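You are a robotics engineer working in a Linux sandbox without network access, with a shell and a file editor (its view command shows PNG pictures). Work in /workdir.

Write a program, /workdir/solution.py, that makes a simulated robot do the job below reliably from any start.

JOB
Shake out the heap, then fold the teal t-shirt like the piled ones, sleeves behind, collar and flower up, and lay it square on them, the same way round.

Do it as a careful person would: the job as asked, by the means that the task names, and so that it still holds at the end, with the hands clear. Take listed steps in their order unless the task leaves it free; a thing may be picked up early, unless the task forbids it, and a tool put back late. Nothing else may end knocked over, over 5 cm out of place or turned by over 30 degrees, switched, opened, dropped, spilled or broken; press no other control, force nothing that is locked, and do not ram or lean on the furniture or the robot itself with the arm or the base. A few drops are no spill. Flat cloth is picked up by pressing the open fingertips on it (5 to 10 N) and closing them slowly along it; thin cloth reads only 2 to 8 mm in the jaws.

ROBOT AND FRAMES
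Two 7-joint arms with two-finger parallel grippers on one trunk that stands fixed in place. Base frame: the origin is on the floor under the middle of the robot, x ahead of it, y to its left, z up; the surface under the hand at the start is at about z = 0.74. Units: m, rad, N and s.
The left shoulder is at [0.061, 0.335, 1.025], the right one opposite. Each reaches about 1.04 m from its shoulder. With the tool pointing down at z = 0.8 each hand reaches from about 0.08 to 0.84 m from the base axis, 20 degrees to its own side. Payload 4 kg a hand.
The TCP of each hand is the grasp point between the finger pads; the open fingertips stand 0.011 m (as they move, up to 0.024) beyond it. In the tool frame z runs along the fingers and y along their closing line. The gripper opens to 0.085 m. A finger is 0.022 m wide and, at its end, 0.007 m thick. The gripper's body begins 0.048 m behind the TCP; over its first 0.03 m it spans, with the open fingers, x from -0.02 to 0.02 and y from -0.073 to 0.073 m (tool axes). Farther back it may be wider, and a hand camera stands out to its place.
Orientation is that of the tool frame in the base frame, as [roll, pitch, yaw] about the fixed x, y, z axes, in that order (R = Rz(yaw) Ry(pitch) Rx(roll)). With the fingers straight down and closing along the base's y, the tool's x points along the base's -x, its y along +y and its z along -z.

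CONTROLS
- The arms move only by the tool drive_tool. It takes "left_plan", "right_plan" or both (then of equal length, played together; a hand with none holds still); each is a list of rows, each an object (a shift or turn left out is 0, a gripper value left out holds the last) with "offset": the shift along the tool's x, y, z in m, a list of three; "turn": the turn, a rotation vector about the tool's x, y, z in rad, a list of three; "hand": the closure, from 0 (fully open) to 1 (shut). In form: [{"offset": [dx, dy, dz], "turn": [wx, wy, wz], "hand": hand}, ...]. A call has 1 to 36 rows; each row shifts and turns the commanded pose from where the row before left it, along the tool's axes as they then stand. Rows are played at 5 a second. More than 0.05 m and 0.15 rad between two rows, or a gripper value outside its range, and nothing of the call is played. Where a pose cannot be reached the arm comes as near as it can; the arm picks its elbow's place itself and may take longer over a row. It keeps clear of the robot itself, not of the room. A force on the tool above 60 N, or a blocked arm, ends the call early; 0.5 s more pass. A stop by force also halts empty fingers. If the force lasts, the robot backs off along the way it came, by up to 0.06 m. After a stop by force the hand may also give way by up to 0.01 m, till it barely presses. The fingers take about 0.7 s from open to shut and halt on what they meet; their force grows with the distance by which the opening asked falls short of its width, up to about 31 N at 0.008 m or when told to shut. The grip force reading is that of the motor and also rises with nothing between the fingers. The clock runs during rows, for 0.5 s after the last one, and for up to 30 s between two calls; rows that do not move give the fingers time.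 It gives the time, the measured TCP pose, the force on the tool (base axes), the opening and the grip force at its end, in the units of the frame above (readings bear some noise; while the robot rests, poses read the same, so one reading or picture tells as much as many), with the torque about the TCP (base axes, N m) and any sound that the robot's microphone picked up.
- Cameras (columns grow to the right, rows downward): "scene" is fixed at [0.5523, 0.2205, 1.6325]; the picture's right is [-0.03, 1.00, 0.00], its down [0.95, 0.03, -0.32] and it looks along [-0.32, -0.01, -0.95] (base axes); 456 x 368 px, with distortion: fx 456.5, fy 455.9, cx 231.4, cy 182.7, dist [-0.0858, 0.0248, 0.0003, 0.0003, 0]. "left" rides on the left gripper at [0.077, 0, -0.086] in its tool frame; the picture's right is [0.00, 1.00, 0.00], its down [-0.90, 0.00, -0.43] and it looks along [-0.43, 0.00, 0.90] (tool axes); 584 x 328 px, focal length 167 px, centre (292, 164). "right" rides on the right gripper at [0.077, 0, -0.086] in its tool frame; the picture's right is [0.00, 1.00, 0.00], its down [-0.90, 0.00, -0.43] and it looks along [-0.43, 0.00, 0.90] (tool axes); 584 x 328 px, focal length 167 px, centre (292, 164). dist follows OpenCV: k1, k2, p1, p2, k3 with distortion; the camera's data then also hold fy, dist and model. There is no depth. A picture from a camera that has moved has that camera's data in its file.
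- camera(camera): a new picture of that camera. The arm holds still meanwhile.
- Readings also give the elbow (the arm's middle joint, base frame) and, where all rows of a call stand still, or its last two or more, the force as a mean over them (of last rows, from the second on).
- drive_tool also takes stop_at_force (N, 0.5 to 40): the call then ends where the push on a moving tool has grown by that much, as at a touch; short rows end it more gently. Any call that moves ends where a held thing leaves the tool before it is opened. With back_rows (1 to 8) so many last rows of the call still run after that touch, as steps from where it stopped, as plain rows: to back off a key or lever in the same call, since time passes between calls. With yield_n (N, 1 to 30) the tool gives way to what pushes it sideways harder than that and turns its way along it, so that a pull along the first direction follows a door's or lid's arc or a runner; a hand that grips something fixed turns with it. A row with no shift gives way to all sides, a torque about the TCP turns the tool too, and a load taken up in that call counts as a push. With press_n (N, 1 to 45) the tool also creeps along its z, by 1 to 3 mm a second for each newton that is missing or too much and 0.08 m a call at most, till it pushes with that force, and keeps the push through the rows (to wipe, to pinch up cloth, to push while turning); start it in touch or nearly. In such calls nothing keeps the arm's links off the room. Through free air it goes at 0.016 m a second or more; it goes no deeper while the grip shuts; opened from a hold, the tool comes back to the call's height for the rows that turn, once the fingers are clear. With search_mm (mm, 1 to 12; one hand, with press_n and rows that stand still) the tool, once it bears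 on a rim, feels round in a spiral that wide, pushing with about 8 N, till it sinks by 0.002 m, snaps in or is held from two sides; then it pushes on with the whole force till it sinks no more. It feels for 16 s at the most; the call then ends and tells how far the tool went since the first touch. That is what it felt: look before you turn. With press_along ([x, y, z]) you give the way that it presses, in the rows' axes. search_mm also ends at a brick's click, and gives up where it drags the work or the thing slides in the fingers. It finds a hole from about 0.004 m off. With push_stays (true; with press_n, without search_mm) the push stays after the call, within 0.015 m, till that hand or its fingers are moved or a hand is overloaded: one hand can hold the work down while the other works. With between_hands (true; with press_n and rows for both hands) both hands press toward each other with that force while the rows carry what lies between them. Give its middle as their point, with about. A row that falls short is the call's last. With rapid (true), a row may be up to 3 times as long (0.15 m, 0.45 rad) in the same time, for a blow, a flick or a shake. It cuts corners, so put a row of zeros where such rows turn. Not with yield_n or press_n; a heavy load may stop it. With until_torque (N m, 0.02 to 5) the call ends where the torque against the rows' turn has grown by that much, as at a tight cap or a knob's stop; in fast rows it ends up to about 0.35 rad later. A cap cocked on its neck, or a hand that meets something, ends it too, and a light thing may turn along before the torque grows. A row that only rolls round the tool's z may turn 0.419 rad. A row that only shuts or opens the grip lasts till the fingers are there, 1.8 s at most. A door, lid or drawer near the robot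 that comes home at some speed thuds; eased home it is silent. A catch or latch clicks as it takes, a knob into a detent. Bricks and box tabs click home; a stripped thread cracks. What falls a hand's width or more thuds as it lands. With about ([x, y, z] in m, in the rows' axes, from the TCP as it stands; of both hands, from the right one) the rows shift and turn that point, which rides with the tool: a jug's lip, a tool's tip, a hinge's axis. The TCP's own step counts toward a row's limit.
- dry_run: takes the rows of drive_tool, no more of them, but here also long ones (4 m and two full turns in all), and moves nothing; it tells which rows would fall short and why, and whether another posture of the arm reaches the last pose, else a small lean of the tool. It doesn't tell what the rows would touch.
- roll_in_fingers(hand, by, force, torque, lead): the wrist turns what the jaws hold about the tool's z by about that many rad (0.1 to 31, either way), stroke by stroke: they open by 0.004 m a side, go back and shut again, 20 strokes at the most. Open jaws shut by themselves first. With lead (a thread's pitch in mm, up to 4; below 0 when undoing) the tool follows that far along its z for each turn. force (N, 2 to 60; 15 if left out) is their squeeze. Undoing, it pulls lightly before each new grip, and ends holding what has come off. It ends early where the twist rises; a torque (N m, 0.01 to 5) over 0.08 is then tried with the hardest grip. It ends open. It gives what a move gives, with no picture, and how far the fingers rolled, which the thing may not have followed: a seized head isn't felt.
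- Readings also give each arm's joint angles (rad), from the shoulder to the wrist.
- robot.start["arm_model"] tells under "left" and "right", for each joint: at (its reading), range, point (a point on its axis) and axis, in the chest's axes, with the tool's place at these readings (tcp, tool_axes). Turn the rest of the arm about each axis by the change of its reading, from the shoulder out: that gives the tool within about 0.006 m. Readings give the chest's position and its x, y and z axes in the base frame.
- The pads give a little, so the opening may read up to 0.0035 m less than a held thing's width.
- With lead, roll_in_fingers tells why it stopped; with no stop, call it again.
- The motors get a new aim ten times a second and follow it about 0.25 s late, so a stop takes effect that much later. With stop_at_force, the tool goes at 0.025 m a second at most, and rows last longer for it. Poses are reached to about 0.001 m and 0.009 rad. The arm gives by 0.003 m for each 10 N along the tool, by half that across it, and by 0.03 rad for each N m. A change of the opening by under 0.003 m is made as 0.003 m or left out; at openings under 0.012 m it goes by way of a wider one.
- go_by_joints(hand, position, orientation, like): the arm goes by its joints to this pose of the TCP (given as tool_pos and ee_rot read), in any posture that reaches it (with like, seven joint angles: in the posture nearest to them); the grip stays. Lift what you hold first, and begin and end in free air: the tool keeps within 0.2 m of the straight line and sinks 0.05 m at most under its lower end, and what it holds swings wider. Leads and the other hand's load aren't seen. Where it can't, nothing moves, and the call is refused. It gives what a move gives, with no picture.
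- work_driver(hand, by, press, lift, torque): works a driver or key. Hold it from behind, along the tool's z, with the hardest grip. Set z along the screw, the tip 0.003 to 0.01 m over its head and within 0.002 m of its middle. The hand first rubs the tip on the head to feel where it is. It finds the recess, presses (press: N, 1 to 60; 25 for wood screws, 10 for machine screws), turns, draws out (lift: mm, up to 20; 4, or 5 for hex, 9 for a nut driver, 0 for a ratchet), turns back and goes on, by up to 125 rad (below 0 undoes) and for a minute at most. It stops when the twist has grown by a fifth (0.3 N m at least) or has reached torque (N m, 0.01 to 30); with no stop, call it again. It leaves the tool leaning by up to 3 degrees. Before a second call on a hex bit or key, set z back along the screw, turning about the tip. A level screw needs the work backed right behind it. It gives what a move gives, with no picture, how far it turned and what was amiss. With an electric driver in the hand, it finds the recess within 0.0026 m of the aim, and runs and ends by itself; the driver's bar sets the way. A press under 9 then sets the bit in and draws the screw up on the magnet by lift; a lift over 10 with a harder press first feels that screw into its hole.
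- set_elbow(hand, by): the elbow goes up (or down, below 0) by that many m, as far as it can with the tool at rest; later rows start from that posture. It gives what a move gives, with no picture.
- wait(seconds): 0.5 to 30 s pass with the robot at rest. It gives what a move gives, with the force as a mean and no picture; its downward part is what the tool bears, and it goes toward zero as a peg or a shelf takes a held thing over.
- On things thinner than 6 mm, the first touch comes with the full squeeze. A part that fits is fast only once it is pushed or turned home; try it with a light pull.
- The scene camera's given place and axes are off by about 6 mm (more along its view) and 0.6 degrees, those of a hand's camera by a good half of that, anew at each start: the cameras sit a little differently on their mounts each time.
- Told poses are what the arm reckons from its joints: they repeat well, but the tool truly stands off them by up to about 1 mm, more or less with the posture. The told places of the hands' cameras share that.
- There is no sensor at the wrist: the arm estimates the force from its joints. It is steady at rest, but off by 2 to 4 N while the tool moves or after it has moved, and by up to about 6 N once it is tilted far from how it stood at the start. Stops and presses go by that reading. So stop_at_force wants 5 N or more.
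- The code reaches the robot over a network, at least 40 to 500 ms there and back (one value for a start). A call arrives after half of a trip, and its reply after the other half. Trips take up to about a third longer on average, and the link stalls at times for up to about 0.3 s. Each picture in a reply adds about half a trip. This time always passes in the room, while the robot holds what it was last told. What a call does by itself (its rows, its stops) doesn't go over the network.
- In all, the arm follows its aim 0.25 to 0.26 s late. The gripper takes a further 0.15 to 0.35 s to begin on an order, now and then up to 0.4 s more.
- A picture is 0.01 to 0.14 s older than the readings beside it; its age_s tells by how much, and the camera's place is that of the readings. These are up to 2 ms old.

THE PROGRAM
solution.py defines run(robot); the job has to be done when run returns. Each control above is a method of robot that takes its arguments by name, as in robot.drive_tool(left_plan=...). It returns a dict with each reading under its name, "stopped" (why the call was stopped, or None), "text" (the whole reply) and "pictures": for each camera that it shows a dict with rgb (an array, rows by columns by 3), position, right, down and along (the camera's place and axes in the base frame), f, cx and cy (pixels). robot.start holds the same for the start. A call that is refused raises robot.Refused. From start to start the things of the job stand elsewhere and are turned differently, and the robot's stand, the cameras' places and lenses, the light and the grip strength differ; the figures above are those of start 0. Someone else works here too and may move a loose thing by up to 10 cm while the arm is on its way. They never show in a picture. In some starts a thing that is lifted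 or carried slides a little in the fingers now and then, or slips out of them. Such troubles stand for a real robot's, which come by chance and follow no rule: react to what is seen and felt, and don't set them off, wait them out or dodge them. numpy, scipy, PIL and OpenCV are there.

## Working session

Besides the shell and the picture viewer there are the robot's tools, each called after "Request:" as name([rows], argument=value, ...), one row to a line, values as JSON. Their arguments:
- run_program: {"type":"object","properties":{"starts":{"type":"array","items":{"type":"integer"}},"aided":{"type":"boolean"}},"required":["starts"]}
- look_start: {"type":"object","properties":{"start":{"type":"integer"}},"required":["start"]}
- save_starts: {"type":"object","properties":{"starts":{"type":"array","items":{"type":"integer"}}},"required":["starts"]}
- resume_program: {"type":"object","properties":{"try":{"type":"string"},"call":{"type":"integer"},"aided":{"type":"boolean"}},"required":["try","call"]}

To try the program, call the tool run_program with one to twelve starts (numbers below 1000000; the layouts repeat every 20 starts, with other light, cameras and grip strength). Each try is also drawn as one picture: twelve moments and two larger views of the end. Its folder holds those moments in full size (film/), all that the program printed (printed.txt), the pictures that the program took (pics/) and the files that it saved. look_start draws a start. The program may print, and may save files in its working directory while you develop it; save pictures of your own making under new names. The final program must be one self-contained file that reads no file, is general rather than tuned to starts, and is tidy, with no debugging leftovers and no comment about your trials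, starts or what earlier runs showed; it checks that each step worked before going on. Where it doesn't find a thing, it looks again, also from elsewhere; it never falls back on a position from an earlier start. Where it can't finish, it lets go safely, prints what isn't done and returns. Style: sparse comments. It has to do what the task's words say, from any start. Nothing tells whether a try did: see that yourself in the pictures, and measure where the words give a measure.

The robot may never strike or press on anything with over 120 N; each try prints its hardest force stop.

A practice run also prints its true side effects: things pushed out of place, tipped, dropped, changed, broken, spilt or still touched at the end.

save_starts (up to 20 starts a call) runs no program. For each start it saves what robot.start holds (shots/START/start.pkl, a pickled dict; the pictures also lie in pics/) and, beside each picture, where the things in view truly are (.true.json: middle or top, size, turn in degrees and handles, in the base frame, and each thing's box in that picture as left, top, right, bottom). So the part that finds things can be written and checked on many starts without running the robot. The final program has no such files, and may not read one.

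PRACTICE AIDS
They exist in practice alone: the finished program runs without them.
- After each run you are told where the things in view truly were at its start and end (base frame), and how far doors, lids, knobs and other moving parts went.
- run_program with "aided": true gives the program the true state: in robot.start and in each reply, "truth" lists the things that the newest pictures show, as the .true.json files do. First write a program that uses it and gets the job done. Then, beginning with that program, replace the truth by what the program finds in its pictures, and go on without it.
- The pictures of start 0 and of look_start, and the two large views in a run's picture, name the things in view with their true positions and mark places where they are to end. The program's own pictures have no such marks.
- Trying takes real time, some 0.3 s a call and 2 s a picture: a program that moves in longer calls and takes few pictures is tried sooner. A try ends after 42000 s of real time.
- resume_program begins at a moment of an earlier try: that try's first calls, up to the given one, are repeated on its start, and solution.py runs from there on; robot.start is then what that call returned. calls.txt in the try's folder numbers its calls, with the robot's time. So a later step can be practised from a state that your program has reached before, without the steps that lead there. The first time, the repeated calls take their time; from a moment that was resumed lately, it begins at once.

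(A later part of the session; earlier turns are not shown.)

```bash
cd /workdir; ls runs/008_start6 | tr '\n' ' '; echo; grep -v '^      ' runs/008_start6/log.txt | cut -c1-190
```

```text
c004_left.json c004_left.png c005_right.json c005_right.png c007_right.json c007_right.png c009_right.json c009_right.png c011_right.json c011_right.png c013_left.json c013_left.png c015_left.json c015_left.png c019_right.json c019_right.png c021_right.json c021_right.png c028_left.json c028_left.png c030_left.json c030_left.png c031_right.json c031_right.png c034_scene.json c034_scene.png c037_scene.json c037_scene.png c040_left.json c040_left.png c042_left.json c042_left.png c043_right.json c043_right.png c045_left.json c045_left.png c046_right.json c046_right.png c048_scene.json c048_scene.png c049_right.json c049_right.png c052_scene.json c052_scene.png c053_right.json c053_right.png c055_scene.json c055_scene.png c056_right.json c056_right.png c059_left.json c059_left.png c061_left.json c061_left.png c062_right.json c062_right.png c064_left.json c064_left.png c065_right.json c065_right.png c067_scene.json c067_scene.png c070_scene.json c070_scene.png c073_left.json c073_left.png c075_left.json c075_left.png c076_right.json c076_right.png c078_left.json c078_left.png c079_right.json c079_right.png c081_scene.json c081_scene.png c082_right.json c082_right.png c085_scene.json c085_scene.png c086_right.json c086_right.png c088_scene.json c088_scene.png c089_right.json c089_right.png c092_left.json c092_left.png c094_left.json c094_left.png c095_right.json c095_right.png c097_left.json c097_left.png c098_right.json c098_right.png c100_scene.json c100_scene.png c101_right.json c101_right.png c104_left.json c104_left.png c106_left.json c106_left.png c107_right.json c107_right.png c110_left.json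 c110_left.png c111_right.json c111_right.png c113_scene.json c113_scene.png c114_right.json c114_right.png c117_left.json c117_left.png c119_left.json c119_left.png c120_right.json c120_right.png c122_left.json c122_left.png c123_right.json c123_right.png c125_scene.json c125_scene.png c126_right.json c126_right.png c129_left.json c129_left.png c131_left.json c131_left.png c132_right.json c132_right.png c134_left.json c134_left.png c135_right.json c135_right.png c137_scene.json c137_scene.png c138_right.json c138_right.png c140_scene.json c140_scene.png c141_right.json c141_right.png c145_right.json c145_right.png c146_left.json c146_left.png calls.txt film film.png log.txt pics printed.txt solution.py 
# options 6 {'real': 8400, 'CLOSING': [(-0.0042, 1), (-0.0042, 0.75), (-0.004, 0.5), (-0.0036, 0.25), (-0.003, 0), (-0.0026, 0), (0.001, 0)]}
1 t=8.4 rt=33 [get_ready/go_by_joints] go_by_joints hand=right
2 t=16.2 rt=65 [get_ready/go_by_joints] go_by_joints hand=left
3 t=17.2 rt=70 [get_ready] drive_tool left_plan=2 right_plan=2
4 t=17.2 rt=72 [get_ready] camera left own=[[0.442, 0.383, 0.741], [0.462, 0.333, 0.742], [0.445, 0.223, 0.741], [0.377, 0.379, 0.741]] neck=[0.434, 0.309, 0.797] open=0.18 top=0.857
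5 t=17.2 rt=74 [get_ready] camera right own=[[0.442, 0.383, 0.741], [0.462, 0.333, 0.742], [0.445, 0.223, 0.741], [0.377, 0.379, 0.741]] neck=[0.434, 0.309, 0.797] open=0.18 top=0.857
6 t=18.7 rt=79 [find_pile/flower_ray] drive_tool right_plan=2 rapid=True
7 t=18.7 rt=80 [find_pile/flower_ray] camera right own=[[0.442, 0.383, 0.741], [0.462, 0.333, 0.742], [0.445, 0.223, 0.741], [0.377, 0.379, 0.741]] neck=[0.434, 0.309, 0.797] open=0.18 top=0
8 t=20.9 rt=90 [find_pile/flower_ray] drive_tool right_plan=4 rapid=True
9 t=20.9 rt=91 [find_pile/flower_ray] camera right own=[[0.442, 0.383, 0.741], [0.462, 0.333, 0.742], [0.445, 0.223, 0.741], [0.377, 0.379, 0.741]] neck=[0.434, 0.309, 0.797] open=0.18 top=0
10 t=22.9 rt=99 [find_pile/flower_ray] drive_tool right_plan=3 rapid=True
11 t=22.9 rt=101 [find_pile/flower_ray] camera right own=[[0.442, 0.383, 0.741], [0.462, 0.333, 0.742], [0.445, 0.223, 0.741], [0.377, 0.379, 0.741]] neck=[0.434, 0.309, 0.797] open=0.18 top
# pile [0.466, -0.143] -18.912 0.225 0.189 0.043
12 t=25.1 rt=109 [survey] drive_tool left_plan=3 right_plan=3 rapid=True
13 t=25.1 rt=110 [survey] camera left own=[[0.442, 0.383, 0.741], [0.462, 0.333, 0.742], [0.445, 0.223, 0.741], [0.377, 0.379, 0.741]] neck=[0.434, 0.309, 0.797] open=0.18 top=0.857
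14 t=26.9 rt=118 [shake_out/pinch] drive_tool left_plan=5 rapid=True
15 t=26.9 rt=119 [shake_out/pinch/drift] camera left own=[[0.442, 0.383, 0.741], [0.462, 0.333, 0.742], [0.445, 0.223, 0.741], [0.377, 0.379, 0.741]] neck=[0.434, 0.309, 0.797] open=0.18 top
# drift left [0.002, -0.006] 0.032
16 t=36.0 rt=507 [shake_out/pinch] drive_tool left_plan=10
17 t=40.1 rt=676 [shake_out] drive_tool left_plan=14 right_plan=14 rapid=True
18 t=44.1 rt=830 [shake_out] drive_tool left_plan=13 right_plan=13 rapid=True
19 t=44.1 rt=835 [shake_out] camera right own=[[0.52, 0.188, 0.743], [0.504, 0.326, 0.773], [0.676, 0.5, 0.838], [0.476, 0.272, 0.742]] neck=[0.566, 0.486, 0.742] open=0.4 top=0.874
20 t=45.5 rt=885 [shake_out/pinch] drive_tool right_plan=3 rapid=True
21 t=45.5 rt=888 [shake_out/pinch/drift] camera right own=[[0.52, 0.188, 0.743], [0.504, 0.326, 0.773], [0.676, 0.5, 0.838], [0.476, 0.272, 0.742]] neck=[0.566, 0.486, 0.742] open=0.4 top=0.
# drift right [-0.0, -0.0] 0.017
22 t=55.9 rt=1259 [shake_out/pinch] drive_tool right_plan=10
23 t=57.9 rt=1336 [shake_out/spread] drive_tool left_plan=7 right_plan=7 rapid=True
24 t=62.0 rt=1508 [shake_out/spread/stretch] drive_tool left_plan=27 right_plan=27 stop_at_force=5 STOP stopped in row 18 (right hand): the force on the tool changed by as much as was asked;
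# stretched 0.336 0.464
25 t=66.5 rt=1664 [shake_out/spread] drive_tool left_plan=19 right_plan=19 rapid=True
26 t=68.2 rt=1711 [shake_out/spread/let_go] drive_tool left_plan=3 right_plan=3
27 t=70.7 rt=1722 [survey] drive_tool left_plan=8 right_plan=8 rapid=True
28 t=70.7 rt=1723 [survey] camera left own=[[0.308, 0.093, 0.752], [0.367, 0.294, 0.743], [0.295, 0.526, 0.771], [0.544, 0.249, 0.747]] neck=[0.43, 0.481, 0.742] open=0.53 top=0.781
# body 0.823 0.323 0.251 193.5 [0.5, 0.393] True
29 t=73.8 rt=1734 [next_corners/pinch] drive_tool left_plan=10 right_plan=10 rapid=True
30 t=73.8 rt=1735 [next_corners/pinch/drift] camera left own=[[0.308, 0.093, 0.752], [0.367, 0.294, 0.743], [0.295, 0.526, 0.771], [0.544, 0.249, 0.747]] neck=[0.43, 0.481, 0.742] open=0.53 
# drift left [0.01, -0.008] 0.055
31 t=73.8 rt=1736 [next_corners/pinch/drift] camera right own=[[0.308, 0.093, 0.752], [0.367, 0.294, 0.743], [0.295, 0.526, 0.771], [0.544, 0.249, 0.747]] neck=[0.43, 0.481, 0.742] open=0.53
# drift right [0.004, 0.002] 0.014
32 t=83.2 rt=2033 [next_corners/pinch] drive_tool left_plan=10 right_plan=10
33 t=86.2 rt=2133 [next_corners/spread] drive_tool left_plan=10 right_plan=10 rapid=True
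34 t=86.2 rt=2136 [next_corners/spread] camera scene own=[[0.604, 0.118, 0.845], [0.604, 0.404, 0.892], [0.596, 0.416, 1.185], [0.608, 0.066, 1.16]] neck=[0.63, 0.302, 1.074] open=0.17 top=1
35 t=88.9 rt=2210 [next_corners/spread/stretch] drive_tool left_plan=26 right_plan=26 stop_at_force=5 STOP stopped in row 10 (left hand): the force on the tool changed by as much as was aske
# stretched 0.349 0.406
36 t=93.2 rt=2339 [next_corners/spread] drive_tool left_plan=18 right_plan=18 rapid=True
37 t=93.2 rt=2343 [next_corners/spread] camera scene own=[[0.599, 0.143, 0.742], [0.537, 0.451, 0.753], [0.298, 0.454, 0.781], [0.3, 0.04, 0.76]] neck=[0.359, 0.304, 0.756] open=0.62 top=0.7
38 t=95.3 rt=2387 [next_corners/spread/let_go] drive_tool left_plan=3 right_plan=3
39 t=98.0 rt=2398 [survey] drive_tool left_plan=9 right_plan=9 rapid=True
40 t=98.0 rt=2400 [survey] camera left own=[[0.595, 0.142, 0.742], [0.537, 0.451, 0.753], [0.266, 0.468, 0.741], [0.303, 0.067, 0.758]] neck=[0.366, 0.316, 0.761] open=0.65 top=0.774
# body 0.972 0.31 0.313 190.0 [0.564, 0.306] False
# hem face down left far
41 t=100.5 rt=2406 [lay_by_hem/pinch] drive_tool left_plan=8 right_plan=8 rapid=True
42 t=100.5 rt=2407 [lay_by_hem/pinch/drift] camera left own=[[0.595, 0.142, 0.742], [0.537, 0.451, 0.753], [0.266, 0.468, 0.741], [0.303, 0.067, 0.758]] neck=[0.366, 0.316, 0.761] open=0.65 
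# drift left [0.008, -0.006] 0.015
43 t=100.5 rt=2408 [lay_by_hem/pinch/drift] camera right own=[[0.595, 0.142, 0.742], [0.537, 0.451, 0.753], [0.266, 0.468, 0.741], [0.303, 0.067, 0.758]] neck=[0.366, 0.316, 0.761] open=0.65
# drift right [0.002, -0.0] 0.015
44 t=110.9 rt=2631 [lay_by_hem/pinch] drive_tool left_plan=10 right_plan=10
45 t=110.9 rt=2635 [lay_by_hem/pinch] camera left own=[[0.584, 0.144, 0.742], [0.54, 0.44, 0.751], [0.268, 0.467, 0.741], [0.329, 0.066, 0.757]] neck=[0.372, 0.315, 0.757] open=0.63 top=0.77
46 t=110.9 rt=2639 [lay_by_hem/pinch] camera right own=[[0.584, 0.144, 0.742], [0.54, 0.44, 0.751], [0.268, 0.467, 0.741], [0.329, 0.066, 0.757]] neck=[0.372, 0.315, 0.757] open=0.63 top=0.7
47 t=113.2 rt=2695 [lay_by_hem] drive_tool left_plan=7 right_plan=7 rapid=True
48 t=113.2 rt=2697 [lay_by_hem] camera scene own=[[0.544, 0.097, 1.182], [0.54, 0.382, 1.194], [0.548, 0.397, 0.856], [0.56, 0.079, 0.864]] neck=[0.509, 0.255, 0.794] open=0.16 top=1.209
49 t=113.2 rt=2700 [lay_by_hem] camera right own=[[0.544, 0.097, 1.182], [0.54, 0.383, 1.194], [0.546, 0.409, 0.856], [0.554, 0.085, 0.863]] neck=[0.508, 0.257, 0.795] open=0.15 top=1.21
50 t=115.4 rt=2736 [lay_by_hem/stretch] drive_tool left_plan=30 right_plan=30 stop_at_force=5 STOP stopped in row 7 (left hand): the force on the tool changed by as much as was asked; the co
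# stretched 0.256 0.282
51 t=119.3 rt=2823 [lay_by_hem] drive_tool left_plan=11 right_plan=11 rapid=True
52 t=119.3 rt=2826 [lay_by_hem] camera scene own=[[0.333, 0.509, 1.143], [0.646, 0.523, 1.158], [0.664, 0.518, 0.817], [0.32, 0.513, 0.832]] neck=[0.488, 0.504, 0.76] open=0.12 top=1.172
53 t=119.3 rt=2829 [lay_by_hem] camera right own=[[0.333, 0.509, 1.143], [0.646, 0.523, 1.158], [0.654, 0.532, 0.816], [0.33, 0.526, 0.831]] neck=[0.487, 0.533, 0.759] open=0.15 top=1.172
54 t=123.5 rt=2927 [lay_by_hem] drive_tool left_plan=13 right_plan=13 rapid=True
55 t=123.5 rt=2931 [lay_by_hem] camera scene own=[[0.364, 0.072, 0.748], [0.685, 0.114, 0.753], [0.668, 0.412, 0.741], [0.327, 0.384, 0.741]] neck=[0.49, 0.487, 0.742] open=0.88 top=0.771
56 t=123.5 rt=2935 [lay_by_hem] camera right own=[[0.364, 0.072, 0.748], [0.685, 0.114, 0.753], [0.668, 0.412, 0.741], [0.327, 0.384, 0.741]] neck=[0.49, 0.487, 0.742] open=0.88 top=0.771
57 t=125.4 rt=2972 [lay_by_hem/let_go] drive_tool left_plan=3 right_plan=3
58 t=128.3 rt=2979 [survey] drive_tool left_plan=8 right_plan=8 rapid=True
59 t=128.3 rt=2981 [survey] camera left own=[[0.367, 0.064, 0.742], [0.681, 0.094, 0.751], [0.668, 0.411, 0.741], [0.327, 0.384, 0.741]] neck=[0.49, 0.487, 0.742] open=0.9 top=0.771
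# body 0.985 0.32 0.426 96.23 [0.53, 0.076] True
# hem face up left far
60 t=131.1 rt=2987 [lay_by_hem/pinch] drive_tool left_plan=6 right_plan=6 rapid=True
61 t=131.1 rt=2988 [lay_by_hem/pinch/drift] camera left own=[[0.367, 0.064, 0.742], [0.681, 0.094, 0.751], [0.668, 0.411, 0.741], [0.327, 0.384, 0.741]] neck=[0.49, 0.487, 0.742] open=0.9 to
# drift left [0.002, -0.0] 0.023
62 t=131.1 rt=2989 [lay_by_hem/pinch/drift] camera right own=[[0.367, 0.064, 0.742], [0.681, 0.094, 0.751], [0.668, 0.411, 0.741], [0.327, 0.384, 0.741]] neck=[0.49, 0.487, 0.742] open=0.9 t
# drift right [0.004, 0.002] 0.023
63 t=137.4 rt=3083 [lay_by_hem/pinch] drive_tool left_plan=10 right_plan=10
64 t=137.4 rt=3085 [lay_by_hem/pinch] camera left own=[[0.372, 0.073, 0.748], [0.675, 0.096, 0.755], [0.67, 0.399, 0.741], [0.328, 0.369, 0.741]] neck=[0.491, 0.474, 0.742] open=0.87 top=0.7
65 t=137.4 rt=3089 [lay_by_hem/pinch] camera right own=[[0.372, 0.073, 0.748], [0.674, 0.096, 0.755], [0.67, 0.399, 0.741], [0.328, 0.369, 0.741]] neck=[0.491, 0.474, 0.742] open=0.87 top=0.
66 t=142.1 rt=3199 [lay_by_hem/spread] drive_tool left_plan=11 right_plan=11 rapid=True
67 t=142.1 rt=3202 [lay_by_hem/spread] camera scene own=[[0.601, 0.412, 1.159], [0.601, 0.127, 1.155], [0.619, 0.126, 0.827], [0.646, 0.402, 0.842]] neck=[0.584, 0.278, 0.763] open=0.13 top=
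68 t=144.3 rt=3246 [lay_by_hem/spread/stretch] drive_tool left_plan=30 right_plan=30 stop_at_force=5 STOP stopped in row 8 (left hand): the force on the tool changed by as much as was asked;
# stretched 0.244 0.277
69 t=148.6 rt=3345 [lay_by_hem/spread] drive_tool left_plan=18 right_plan=18 rapid=True
70 t=148.6 rt=3348 [lay_by_hem/spread] camera scene own=[[0.297, 0.373, 0.754], [0.29, 0.041, 0.761], [0.631, 0.017, 0.748], [0.605, 0.422, 0.743]] neck=[0.54, 0.21, 0.742] open=0.76 top=0.7
71 t=150.7 rt=3386 [lay_by_hem/spread/let_go] drive_tool left_plan=3 right_plan=3
72 t=153.2 rt=3394 [survey] drive_tool left_plan=9 right_plan=9 rapid=True
73 t=153.2 rt=3395 [survey] camera left own=[[0.267, 0.368, 0.745], [0.278, 0.049, 0.752], [0.629, 0.017, 0.748], [0.605, 0.422, 0.743]] neck=[0.54, 0.21, 0.742] open=0.79 top=0.774
# body 0.986 0.319 0.343 2.0 [0.267, 0.203] True
# hem face up left far
74 t=156.8 rt=3404 [lay_by_hem/pinch] drive_tool left_plan=7 right_plan=7 rapid=True
75 t=156.8 rt=3405 [lay_by_hem/pinch/drift] camera left own=[[0.267, 0.368, 0.745], [0.278, 0.049, 0.752], [0.629, 0.017, 0.748], [0.605, 0.422, 0.743]] neck=[0.54, 0.21, 0.742] open=0.79 to
# drift left [0.006, -0.002] 0.021
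76 t=156.8 rt=3406 [lay_by_hem/pinch/drift] camera right own=[[0.267, 0.368, 0.745], [0.278, 0.049, 0.752], [0.629, 0.017, 0.748], [0.605, 0.422, 0.743]] neck=[0.54, 0.21, 0.742] open=0.79 t
# drift right [0.004, 0.002] 0.021
77 t=166.6 rt=3665 [lay_by_hem/pinch] drive_tool left_plan=10 right_plan=10
78 t=166.6 rt=3670 [lay_by_hem/pinch] camera left own=[[0.275, 0.362, 0.743], [0.281, 0.051, 0.758], [0.61, 0.012, 0.75], [0.587, 0.427, 0.743]] neck=[0.534, 0.208, 0.742] open=0.77 top=0.77
79 t=166.6 rt=3674 [lay_by_hem/pinch] camera right own=[[0.275, 0.362, 0.743], [0.281, 0.051, 0.758], [0.61, 0.012, 0.75], [0.587, 0.427, 0.743]] neck=[0.534, 0.208, 0.742] open=0.77 top=0.7
80 t=170.2 rt=3790 [lay_by_hem] drive_tool left_plan=8 right_plan=8 rapid=True
81 t=170.2 rt=3793 [lay_by_hem] camera scene own=[[0.523, 0.388, 1.173], [0.528, 0.096, 1.194], [0.551, 0.093, 0.863], [0.477, 0.408, 0.871]] neck=[0.495, 0.242, 0.799] open=0.15 top=1.215
82 t=170.2 rt=3797 [lay_by_hem] camera right own=[[0.523, 0.388, 1.173], [0.528, 0.096, 1.194], [0.563, 0.094, 0.863], [0.487, 0.414, 0.87]] neck=[0.506, 0.241, 0.798] open=0.14 top=1.215
83 t=172.5 rt=3853 [lay_by_hem/stretch] drive_tool left_plan=30 right_plan=30 stop_at_force=5 STOP stopped in row 7 (left hand): the force on the tool changed by as much as was asked; the co
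# stretched 0.254 0.285
84 t=175.4 rt=3939 [lay_by_hem] drive_tool left_plan=11 right_plan=11 rapid=True
85 t=175.4 rt=3942 [lay_by_hem] camera scene own=[[0.654, 0.539, 1.143], [0.328, 0.505, 1.162], [0.308, 0.587, 0.843], [0.656, 0.633, 0.839]] neck=[0.473, 0.621, 0.775] open=0.25 top=1.178
86 t=175.4 rt=3946 [lay_by_hem] camera right own=[[0.653, 0.54, 1.143], [0.328, 0.505, 1.16], [0.308, 0.581, 0.839], [0.678, 0.595, 0.827]] neck=[0.475, 0.624, 0.774] open=0.25 top=1.176
87 t=178.8 rt=4048 [lay_by_hem] drive_tool left_plan=13 right_plan=13 rapid=True
88 t=178.8 rt=4051 [lay_by_hem] camera scene own=[[0.69, 0.129, 0.742], [0.366, 0.088, 0.761], [0.374, 0.391, 0.762], [0.662, 0.421, 0.766]] neck=[0.477, 0.455, 0.742] open=0.78 top=0.777
89 t=178.8 rt=4056 [lay_by_hem] camera right own=[[0.69, 0.13, 0.742], [0.365, 0.088, 0.76], [0.374, 0.391, 0.762], [0.662, 0.422, 0.766]] neck=[0.477, 0.455, 0.742] open=0.78 top=0.777
90 t=180.8 rt=4095 [lay_by_hem/let_go] drive_tool left_plan=3 right_plan=3
91 t=183.7 rt=4114 [survey] drive_tool left_plan=8 right_plan=8 rapid=True
92 t=183.7 rt=4115 [survey] camera left own=[[0.682, 0.073, 0.759], [0.382, 0.055, 0.761], [0.374, 0.391, 0.762], [0.662, 0.421, 0.766]] neck=[0.477, 0.455, 0.742] open=0.87 top=0.777
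# body 0.988 0.319 0.416 95.73 [0.529, 0.054] False
# side -1 {left: [0.358, -0.167], right: [0.02, -0.144]} {left: [-0.154, -0.015], right: [-0.11, -0.011]}
93 t=186.7 rt=4124 [fold/fold_side/pinch] drive_tool left_plan=7 right_plan=7 rapid=True
94 t=186.7 rt=4125 [fold_side/pinch/drift] camera left own=[[0.682, 0.073, 0.759], [0.382, 0.055, 0.761], [0.374, 0.391, 0.762], [0.662, 0.421, 0.766]] neck=[0.477, 0.455, 0.742] open=0.87 t
# drift left [0.006, -0.004] 0.017
95 t=186.7 rt=4126 [fold_side/pinch/drift] camera right own=[[0.682, 0.073, 0.759], [0.382, 0.055, 0.761], [0.374, 0.391, 0.762], [0.662, 0.421, 0.766]] neck=[0.477, 0.455, 0.742] open=0.87 
# drift right [0.002, -0.0] 0.015
96 t=197.8 rt=4450 [fold/fold_side/pinch] drive_tool left_plan=10 right_plan=10
97 t=197.8 rt=4455 [fold/fold_side/pinch] camera left own=[[0.673, 0.077, 0.763], [0.401, 0.05, 0.761], [0.375, 0.388, 0.759], [0.666, 0.436, 0.762]] neck=[0.495, 0.47, 0.742] open=0.88 top=
98 t=197.8 rt=4460 [fold/fold_side/pinch] camera right own=[[0.673, 0.077, 0.763], [0.401, 0.05, 0.761], [0.375, 0.388, 0.759], [0.666, 0.436, 0.762]] neck=[0.495, 0.47, 0.742] open=0.88 top
99 t=200.2 rt=4535 [fold/fold_side/fold_over] drive_tool left_plan=8 right_plan=8
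100 t=200.2 rt=4538 [fold/fold_side/fold_over] camera scene own=[[0.564, 0.072, 0.78], [0.401, 0.05, 0.76], [0.375, 0.388, 0.759], [0.512, 0.421, 0.778]] neck=[0.491, 0.473, 0.742] open=0.67
101 t=200.2 rt=4543 [fold/fold_side/fold_over] camera right own=[[0.564, 0.072, 0.78], [0.401, 0.05, 0.76], [0.375, 0.388, 0.759], [0.512, 0.421, 0.778]] neck=[0.491, 0.473, 0.742] open=0.67
102 t=202.9 rt=4599 [fold_side/fold_over/let_go] drive_tool left_plan=3 right_plan=3
103 t=206.2 rt=4610 [fold/survey] drive_tool left_plan=9 right_plan=9 rapid=True
104 t=206.2 rt=4612 [fold/survey] camera left own=[[0.55, 0.069, 0.754], [0.401, 0.05, 0.76], [0.375, 0.388, 0.759], [0.497, 0.414, 0.766]] neck=[0.491, 0.473, 0.742] open=0.67 top=0.777
# after side 0.971 0.235 0.432 95.23 [0.502, 0.05]
# side 1 {left: [0.361, 0.133], right: [0.018, 0.099]} {left: [0.14, 0.013], right: [0.072, 0.007]}
105 t=209.1 rt=4621 [fold/fold_side/pinch] drive_tool left_plan=7 right_plan=7 rapid=True
106 t=209.1 rt=4622 [fold_side/pinch/drift] camera left own=[[0.55, 0.069, 0.754], [0.401, 0.05, 0.76], [0.375, 0.388, 0.759], [0.497, 0.414, 0.766]] neck=[0.491, 0.473, 0.742] open=0.67 top
# drift left [0.006, -0.004] 0.023
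107 t=209.1 rt=4623 [fold_side/pinch/drift] camera right own=[[0.55, 0.069, 0.754], [0.401, 0.05, 0.76], [0.375, 0.388, 0.759], [0.497, 0.414, 0.766]] neck=[0.491, 0.473, 0.742] open=0.67 to
# drift right [0.002, -0.0] 0.019
108 t=211.4 rt=4655 [fold/fold_side/pinch] drive_tool left_plan=4 right_plan=4
109 t=219.0 rt=4903 [fold/fold_side/pinch] drive_tool left_plan=6 right_plan=6 press_n=7
110 t=219.0 rt=4906 [fold/fold_side/pinch] camera left own=[[0.542, 0.069, 0.752], [0.407, 0.047, 0.756], [0.349, 0.383, 0.743], [0.486, 0.416, 0.765]] neck=[0.481, 0.475, 0.742] open=0.65 t
111 t=219.0 rt=4913 [fold/fold_side/pinch] camera right own=[[0.542, 0.069, 0.752], [0.407, 0.047, 0.756], [0.349, 0.383, 0.743], [0.486, 0.416, 0.765]] neck=[0.481, 0.475, 0.742] open=0.65 
112 t=221.4 rt=4991 [fold/fold_side/fold_over] drive_tool left_plan=8 right_plan=8
113 t=221.4 rt=4995 [fold/fold_side/fold_over] camera scene own=[[0.54, 0.067, 0.752], [0.47, 0.051, 0.769], [0.471, 0.391, 0.756], [0.486, 0.415, 0.756]] neck=[0.48, 0.474, 0.742] open=0.5 
114 t=221.4 rt=4999 [fold/fold_side/fold_over] camera right own=[[0.54, 0.067, 0.752], [0.47, 0.051, 0.769], [0.471, 0.391, 0.756], [0.486, 0.415, 0.756]] neck=[0.48, 0.474, 0.742] open=0.5 
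115 t=223.8 rt=5044 [fold_side/fold_over/let_go] drive_tool left_plan=3 right_plan=3
116 t=226.2 rt=5051 [fold/survey] drive_tool left_plan=9 right_plan=9 rapid=True
117 t=226.2 rt=5052 [fold/survey] camera left own=[[0.54, 0.067, 0.752], [0.478, 0.049, 0.752], [0.478, 0.392, 0.754], [0.494, 0.416, 0.759]] neck=[0.481, 0.474, 0.742] open=0.51 top=0.778
# after side 0.956 0.183 0.436 95.23 [0.518, 0.05]
118 t=228.6 rt=5058 [fold/pinch] drive_tool left_plan=7 right_plan=7 rapid=True
119 t=228.6 rt=5059 [fold/pinch/drift] camera left own=[[0.54, 0.067, 0.752], [0.478, 0.049, 0.752], [0.478, 0.392, 0.754], [0.494, 0.416, 0.759]] neck=[0.481, 0.474, 0.742] open=0.51 top=0.
# drift left [-0.002, -0.0] 0.029
120 t=228.6 rt=5060 [fold/pinch/drift] camera right own=[[0.54, 0.067, 0.752], [0.478, 0.049, 0.752], [0.478, 0.392, 0.754], [0.494, 0.416, 0.759]] neck=[0.481, 0.474, 0.742] open=0.51 top=0
# drift right [0.002, 0.004] 0.02
121 t=237.2 rt=5289 [fold/pinch] drive_tool left_plan=10 right_plan=10
122 t=237.2 rt=5292 [fold/pinch] camera left own=[[0.546, 0.052, 0.747], [0.465, 0.051, 0.769], [0.484, 0.373, 0.754], [0.5, 0.397, 0.759]] neck=[0.49, 0.458, 0.742] open=0.49 top=0.777
123 t=237.2 rt=5296 [fold/pinch] camera right own=[[0.546, 0.052, 0.747], [0.465, 0.051, 0.769], [0.484, 0.373, 0.754], [0.5, 0.397, 0.759]] neck=[0.49, 0.458, 0.742] open=0.49 top=0.777
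124 t=241.2 rt=5431 [fold/fold_over] drive_tool left_plan=16 right_plan=16
125 t=241.2 rt=5435 [fold/fold_over] camera scene own=[[0.496, 0.462, 0.767], [0.435, 0.439, 0.781], [0.484, 0.378, 0.752], [0.498, 0.402, 0.753]] neck=[0.491, 0.458, 0.742] open=0.23 top=0.
126 t=241.2 rt=5440 [fold/fold_over] camera right own=[[0.496, 0.461, 0.767], [0.435, 0.438, 0.779], [0.484, 0.378, 0.752], [0.498, 0.402, 0.753]] neck=[0.491, 0.458, 0.742] open=0.23 top=0.
127 t=243.2 rt=5510 [fold/fold_over/let_go] drive_tool left_plan=3 right_plan=3
128 t=246.1 rt=5533 [fold/survey] drive_tool left_plan=9 right_plan=9 rapid=True
129 t=246.1 rt=5535 [fold/survey] camera left own=[[0.494, 0.463, 0.752], [0.449, 0.493, 0.746], [0.485, 0.371, 0.753], [0.5, 0.394, 0.754]] neck=[0.493, 0.45, 0.742] open=0.26 top=0.787
# after hem 0.952 0.18 0.222 89.23 [0.493, 0.265]
130 t=248.3 rt=5542 [place/pinch] drive_tool left_plan=7 right_plan=7 rapid=True
131 t=248.3 rt=5543 [place/pinch/drift] camera left own=[[0.494, 0.463, 0.752], [0.449, 0.493, 0.746], [0.485, 0.371, 0.753], [0.5, 0.394, 0.754]] neck=[0.493, 0.45, 0.742] open=0.26 top=0.7
# drift left [-0.004, -0.004] 0.021
132 t=248.3 rt=5545 [place/pinch/drift] camera right own=[[0.494, 0.463, 0.752], [0.449, 0.493, 0.746], [0.485, 0.371, 0.753], [0.5, 0.394, 0.754]] neck=[0.493, 0.45, 0.742] open=0.26 top=0.
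# drift right [0.002, 0.004] 0.01
133 t=257.3 rt=5981 [place/pinch] drive_tool left_plan=10 right_plan=10
134 t=257.3 rt=5985 [place/pinch] camera left own=[[0.5, 0.453, 0.748], [0.453, 0.48, 0.745], [0.486, 0.361, 0.753], [0.505, 0.384, 0.755]] neck=[0.501, 0.44, 0.742] open=0.24 top=0.777
135 t=257.3 rt=5990 [place/pinch] camera right own=[[0.5, 0.453, 0.748], [0.453, 0.48, 0.745], [0.486, 0.361, 0.753], [0.505, 0.384, 0.755]] neck=[0.501, 0.44, 0.742] open=0.24 top=0.777
136 t=263.5 rt=6247 [place] drive_tool left_plan=23 right_plan=23
137 t=263.5 rt=6250 [place] camera scene own=[[0.616, -0.172, 0.834], [0.568, -0.239, 0.833], [0.603, -0.2, 0.92], [0.611, -0.181, 0.901]] neck=[0.622, -0.198, 0.846] open=0.09 top=1.054
138 t=263.5 rt=6257 [place] camera right own=[[0.606, -0.167, 0.834], [0.565, -0.237, 0.833], [0.6, -0.198, 0.92], [0.606, -0.179, 0.901]] neck=[0.616, -0.196, 0.845] open=0.09 top=1.054
139 t=266.6 rt=6411 [place] drive_tool left_plan=12 right_plan=12
140 t=266.6 rt=6415 [place] camera scene own=[[0.567, -0.133, 0.8], [0.528, -0.223, 0.803], [0.48, -0.155, 0.806], [0.506, -0.134, 0.808]] neck=[0.541, -0.169, 0.806] open=0.24 top=0.827
141 t=266.6 rt=6423 [place] camera right own=[[0.567, -0.133, 0.8], [0.528, -0.223, 0.803], [0.48, -0.155, 0.806], [0.506, -0.134, 0.808]] neck=[0.541, -0.169, 0.806] open=0.24 top=0.827
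142 t=270.8 rt=6587 [place/let_go] drive_tool left_plan=3 right_plan=3
143 t=273.6 rt=6598 [place] drive_tool left_plan=8 right_plan=8 rapid=True
144 t=276.3 rt=6607 [place/flower_ray] drive_tool right_plan=6 rapid=True
145 t=276.3 rt=6609 [place/flower_ray] camera right own=[[0.568, -0.134, 0.8], [0.528, -0.224, 0.799], [0.481, -0.155, 0.804], [0.506, -0.134, 0.807]] neck=[0.542, -0.169, 0.803] open=0.26 t
146 t=276.3 rt=6610 [place] camera left own=[[0.568, -0.134, 0.8], [0.528, -0.224, 0.799], [0.481, -0.155, 0.804], [0.506, -0.134, 0.807]] neck=[0.542, -0.169, 0.803] open=0.26 top=0.831
```

```bash
cd /workdir; cat dev/sv.sh dev/sheet.py dev/om.py dev/fin.py dev/common.py
```

```text
#!/bin/bash
# sv.sh dir out [pattern] [cols] [res]: top views of the pictures whose log line matches
d=$1; pat=${3:-survey}
files=$(grep -E "camera" $d/log.txt | grep -E "\[.*($pat).*\]" | awk -v d=$d '{for(i=1;i<=NF;i++) if($i=="camera") printf "%s/c%03d_%s.png\n", d, $1, $(i+1)}')
BOX=${BOX:-"(0.2,0.82,-0.06,0.64)"} python3 /workdir/dev/om.py $2 ${4:-5} ${5:-0.0025} $files
import sys, glob, cv2, numpy as np, json, os
# sheet.py out cols scale files...
out, cols, sc = sys.argv[1], int(sys.argv[2]), float(sys.argv[3]); ims=[]
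for f in sys.argv[4:]:
    im=cv2.imread(f); c=np.zeros((328,584,3),'u1')
    if im.shape[0]!=328: im=cv2.resize(im,(int(im.shape[1]*328/im.shape[0]),328),interpolation=cv2.INTER_AREA)
    c[:,:im.shape[1]]=im[:,:584]; c=cv2.resize(c,None,fx=sc,fy=sc,interpolation=cv2.INTER_AREA)
    try: tag=json.load(open(f.replace('.png','.json'))).get('tag','')
    except Exception: tag=''
    cv2.putText(c,f.split('start')[-1][:-4]+' '+tag,(2,12),0,0.42,(0,255,255),1); ims.append(c)
while len(ims)%cols: ims.append(np.zeros_like(ims[0]))
cv2.imwrite(out,np.vstack([np.hstack(ims[i:i+cols]) for i in range(0,len(ims),cols)]))
import sys; sys.path.insert(0,'/workdir/dev')
from common import *
# om.py out cols res files... : top-down views with true corners
out,cols,res=sys.argv[1],int(sys.argv[2]),float(sys.argv[3]); ims=[]
import os
B=dict(zip(('x0','x1','y0','y1'),eval(os.environ.get('BOX','(0.2,0.8,-0.02,0.64)'))),res=res)
for f in sys.argv[4:]:
    p=load(f); im=ortho(p,float(os.environ.get('Z',0.745)),**B)
    im=np.clip(im*(150/max(60,np.percentile(im[...,1],70))),0,255).astype('u1')
    for x in np.arange(0.1,1,0.1):
        r=int((B['x1']-x)/res); cv2.putText(im,f'-{x:.1f}',(0,r+3),0,0.35,(255,255,0))
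    for y in np.arange(-0.5,0.7,0.1):
        c=int((B['y1']-y)/res); cv2.putText(im,f'|{y:.1f}',(c-1,im.shape[0]-3),0,0.35,(255,255,0))
    for t in p.get('truth') or []:
        if t['name']=='teal t-shirt':
            for n,q in zip('HHSSN',t['own_corners']+[t['neck']]):
                c=(int((B['y1']-q[1])/res),int((B['x1']-q[0])/res)); cv2.circle(im,c,2,(255,0,0),-1); cv2.putText(im,n,(c[0]+3,c[1]),0,0.4,(255,0,0))
    cv2.putText(im,f.split('start')[-1][:-4]+' '+p.get('tag',''),(2,12),0,0.42,(255,255,255),1); ims.append(im)
while len(ims)%cols: ims.append(np.zeros_like(ims[0]))
save(out,np.vstack([np.hstack(ims[i:i+cols]) for i in range(0,len(ims),cols)]))
import sys,glob,re; sys.path.insert(0,'/workdir/dev')
from common import *
# fin.py out rundirs...: last right-camera view over the pile, in the pile's frame, with the true pile outline
ims=[]
for d in sys.argv[2:]:
    fs=sorted(glob.glob(d+'/c*_right.png'))
    for f in fs[::-1]:
        p=load(f)
        if 'flower_ray' in p['tag'] or 'look_over' in p['tag']: break
    n=int(d.split('start')[1].strip('/'))%20
    tr={t['name']:t for t in (p.get('truth') or [])[::-1]}
    allp=[t for t in (p.get('truth') or []) if t['name'].startswith('folded')]
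    if allp: pile=max(allp,key=lambda t:t['centre'][2]); c=np.array(pile['centre'][:2]); a=np.radians(pile['yaw']+90)
    else:
        m=re.findall(r'# pile \[(.*), (.*)\] (\S+)',open(d+'/log.txt').read())[-1]; c=np.array([float(m[0]),float(m[1])]); a=np.radians(float(m[2]))
    res=0.0008; S,T=np.meshgrid(np.arange(0.18,-0.18,-res),np.arange(0.15,-0.15,-res),indexing='ij'); u=np.array([np.cos(a),np.sin(a)]); v=np.array([-u[1],u[0]])
    P=c+S[...,None]*u+T[...,None]*v; U,V=project(p,np.dstack([P,np.full_like(S,0.808)]))
    im=cv2.remap(p['rgb'],U.astype('f4'),V.astype('f4'),cv2.INTER_CUBIC); im=np.clip(im*(135/np.percentile(im[150:300,130:250,1],40)),0,255).astype('u1')
    px=lambda s,t:(int((0.15-t)/res),int((0.18-s)/res))
    cv2.rectangle(im,px(0.1145,0.0945),px(-0.1145,-0.0945),(255,255,0),1); cv2.rectangle(im,px(0.1395,0.1195),px(-0.1395,-0.1195),(255,0,0),1)
    t=tr.get('teal t-shirt')
    if t:
        for k,q in zip('HHSSN',t['own_corners']+[t['neck']]):
            q=px((np.array(q[:2])-c)@u,(np.array(q[:2])-c)@v); cv2.circle(im,q,3,(255,0,0),-1); cv2.putText(im,k,(q[0]+3,q[1]),0,0.5,(255,0,0))
        cv2.putText(im,f"top {t['top_z']} open {t['lies_open']}",(4,im.shape[0]-6),0,0.5,(255,255,255),1)
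    cv2.putText(im,d.split('/')[-1]+' '+f[-14:-4],(4,14),0,0.5,(255,255,255),1); ims.append(im)
cols=min(4,len(ims)) if len(ims)!=6 else 3
while len(ims)%cols: ims.append(ims[0]*0)
save(sys.argv[1],np.vstack([np.hstack(ims[i:i+cols]) for i in range(0,len(ims),cols)]))
import cv2, numpy as np, json, pickle
def project(pic, P):
    P=np.asarray(P,float); d=P-np.asarray(pic['position'])
    z=d@np.asarray(pic['along']); zz=np.maximum(z,1e-3)
    x=d@np.asarray(pic['right'])/zz; y=d@np.asarray(pic['down'])/zz
    ok=z>1e-3
    if pic.get('dist') is not None:
        k1,k2,p1,p2,k3=pic['dist']; r2=x*x+y*y
        ok&=r2<1.0
        g=1+k1*r2+k2*r2**2+k3*r2**3
        x,y=x*g+2*p1*x*y+p2*(r2+2*x*x), y*g+p1*(r2+2*y*y)+2*p2*x*y
    u=pic['f']*x+pic['cx']; v=pic.get('fy',pic['f'])*y+pic['cy']
    return np.where(ok,u,-1e4),np.where(ok,v,-1e4)
def ortho(pic,z=0.74,x0=0.1,x1=1.0,y0=-0.7,y1=0.8,res=0.002):
    X,Y=np.meshgrid(np.arange(x1,x0,-res),np.arange(y1,y0,-res),indexing='ij')
    u,v=project(pic,np.dstack([X,Y,np.full_like(X,z)]))
    return cv2.remap(pic['rgb'],u.astype('f4'),v.astype('f4'),cv2.INTER_CUBIC)
def grid(im,x0=0.1,x1=1.0,y0=-0.7,y1=0.8,res=0.002):
    im=im.copy()
    for x in np.arange(np.ceil(x0*10)/10,x1,0.1):
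        r=int(round((x1-x)/res)); im[r:r+1,::4]=(255,0,0); cv2.putText(im,f'{x:.1f}',(0,r),0,0.4,(255,255,0))
    for y in np.arange(np.ceil(y0*10)/10,y1,0.1):
        c=int(round((y1-y)/res)); im[::4,c:c+1]=(255,0,0); cv2.putText(im,f'{y:.1f}',(c,12),0,0.4,(255,255,0))
    return im
def load(path):
    p=json.load(open(path.replace('.png','.json'))); p['rgb']=cv2.imread(path)[:,:,::-1].copy(); return p
def save(path,im): cv2.imwrite(path,np.ascontiguousarray(im[:,:,::-1]))
```

```bash
cd /workdir; d=runs/008_start6; python3 dev/sheet.py /tmp/a.png 3 1.0 $d/c040_left.png $d/c045_left.png $d/c046_right.png $d/c048_scene.png $d/c049_right.png $d/c052_scene.png $d/c053_right.png $d/c055_scene.png $d/c056_right.png $d/c081_scene.png $d/c082_right.png $d/c086_right.png
```

```text
(no output)
```

View /tmp/a.png

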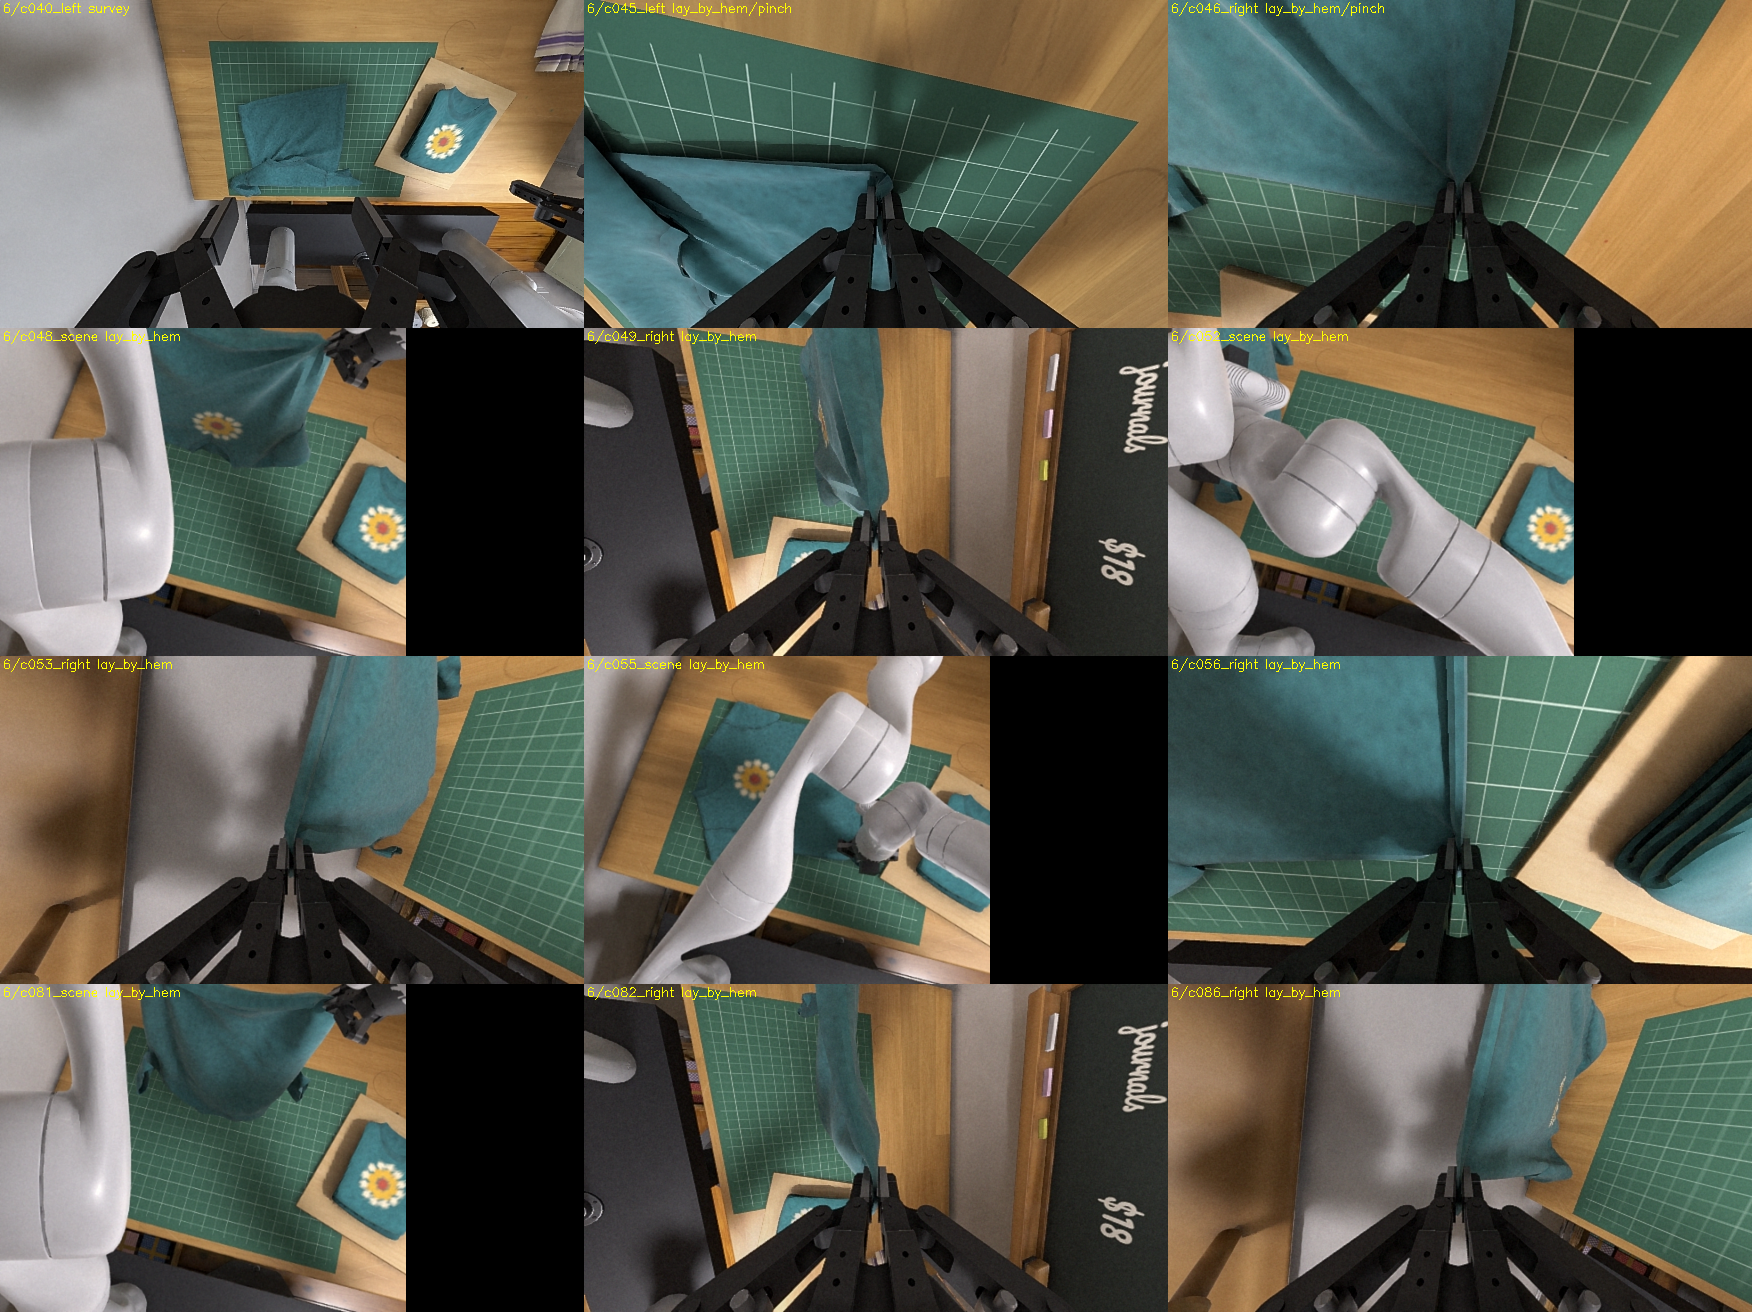

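```bash
cd /workdir; d=runs/008_start6; python3 dev/sheet.py /tmp/a.png 3 1.0 $d/c092_left.png $d/c097_left.png $d/c098_right.png $d/c101_right.png $d/c104_left.png $d/c110_left.png $d/c117_left.png $d/c122_left.png $d/c126_right.png $d/c131_left.png $d/c134_left.png $d/c141_right.png;  python3 dev/fin.py /tmp/b.png runs/008_start{1,3,6,9}
```

```text
(no output)
```

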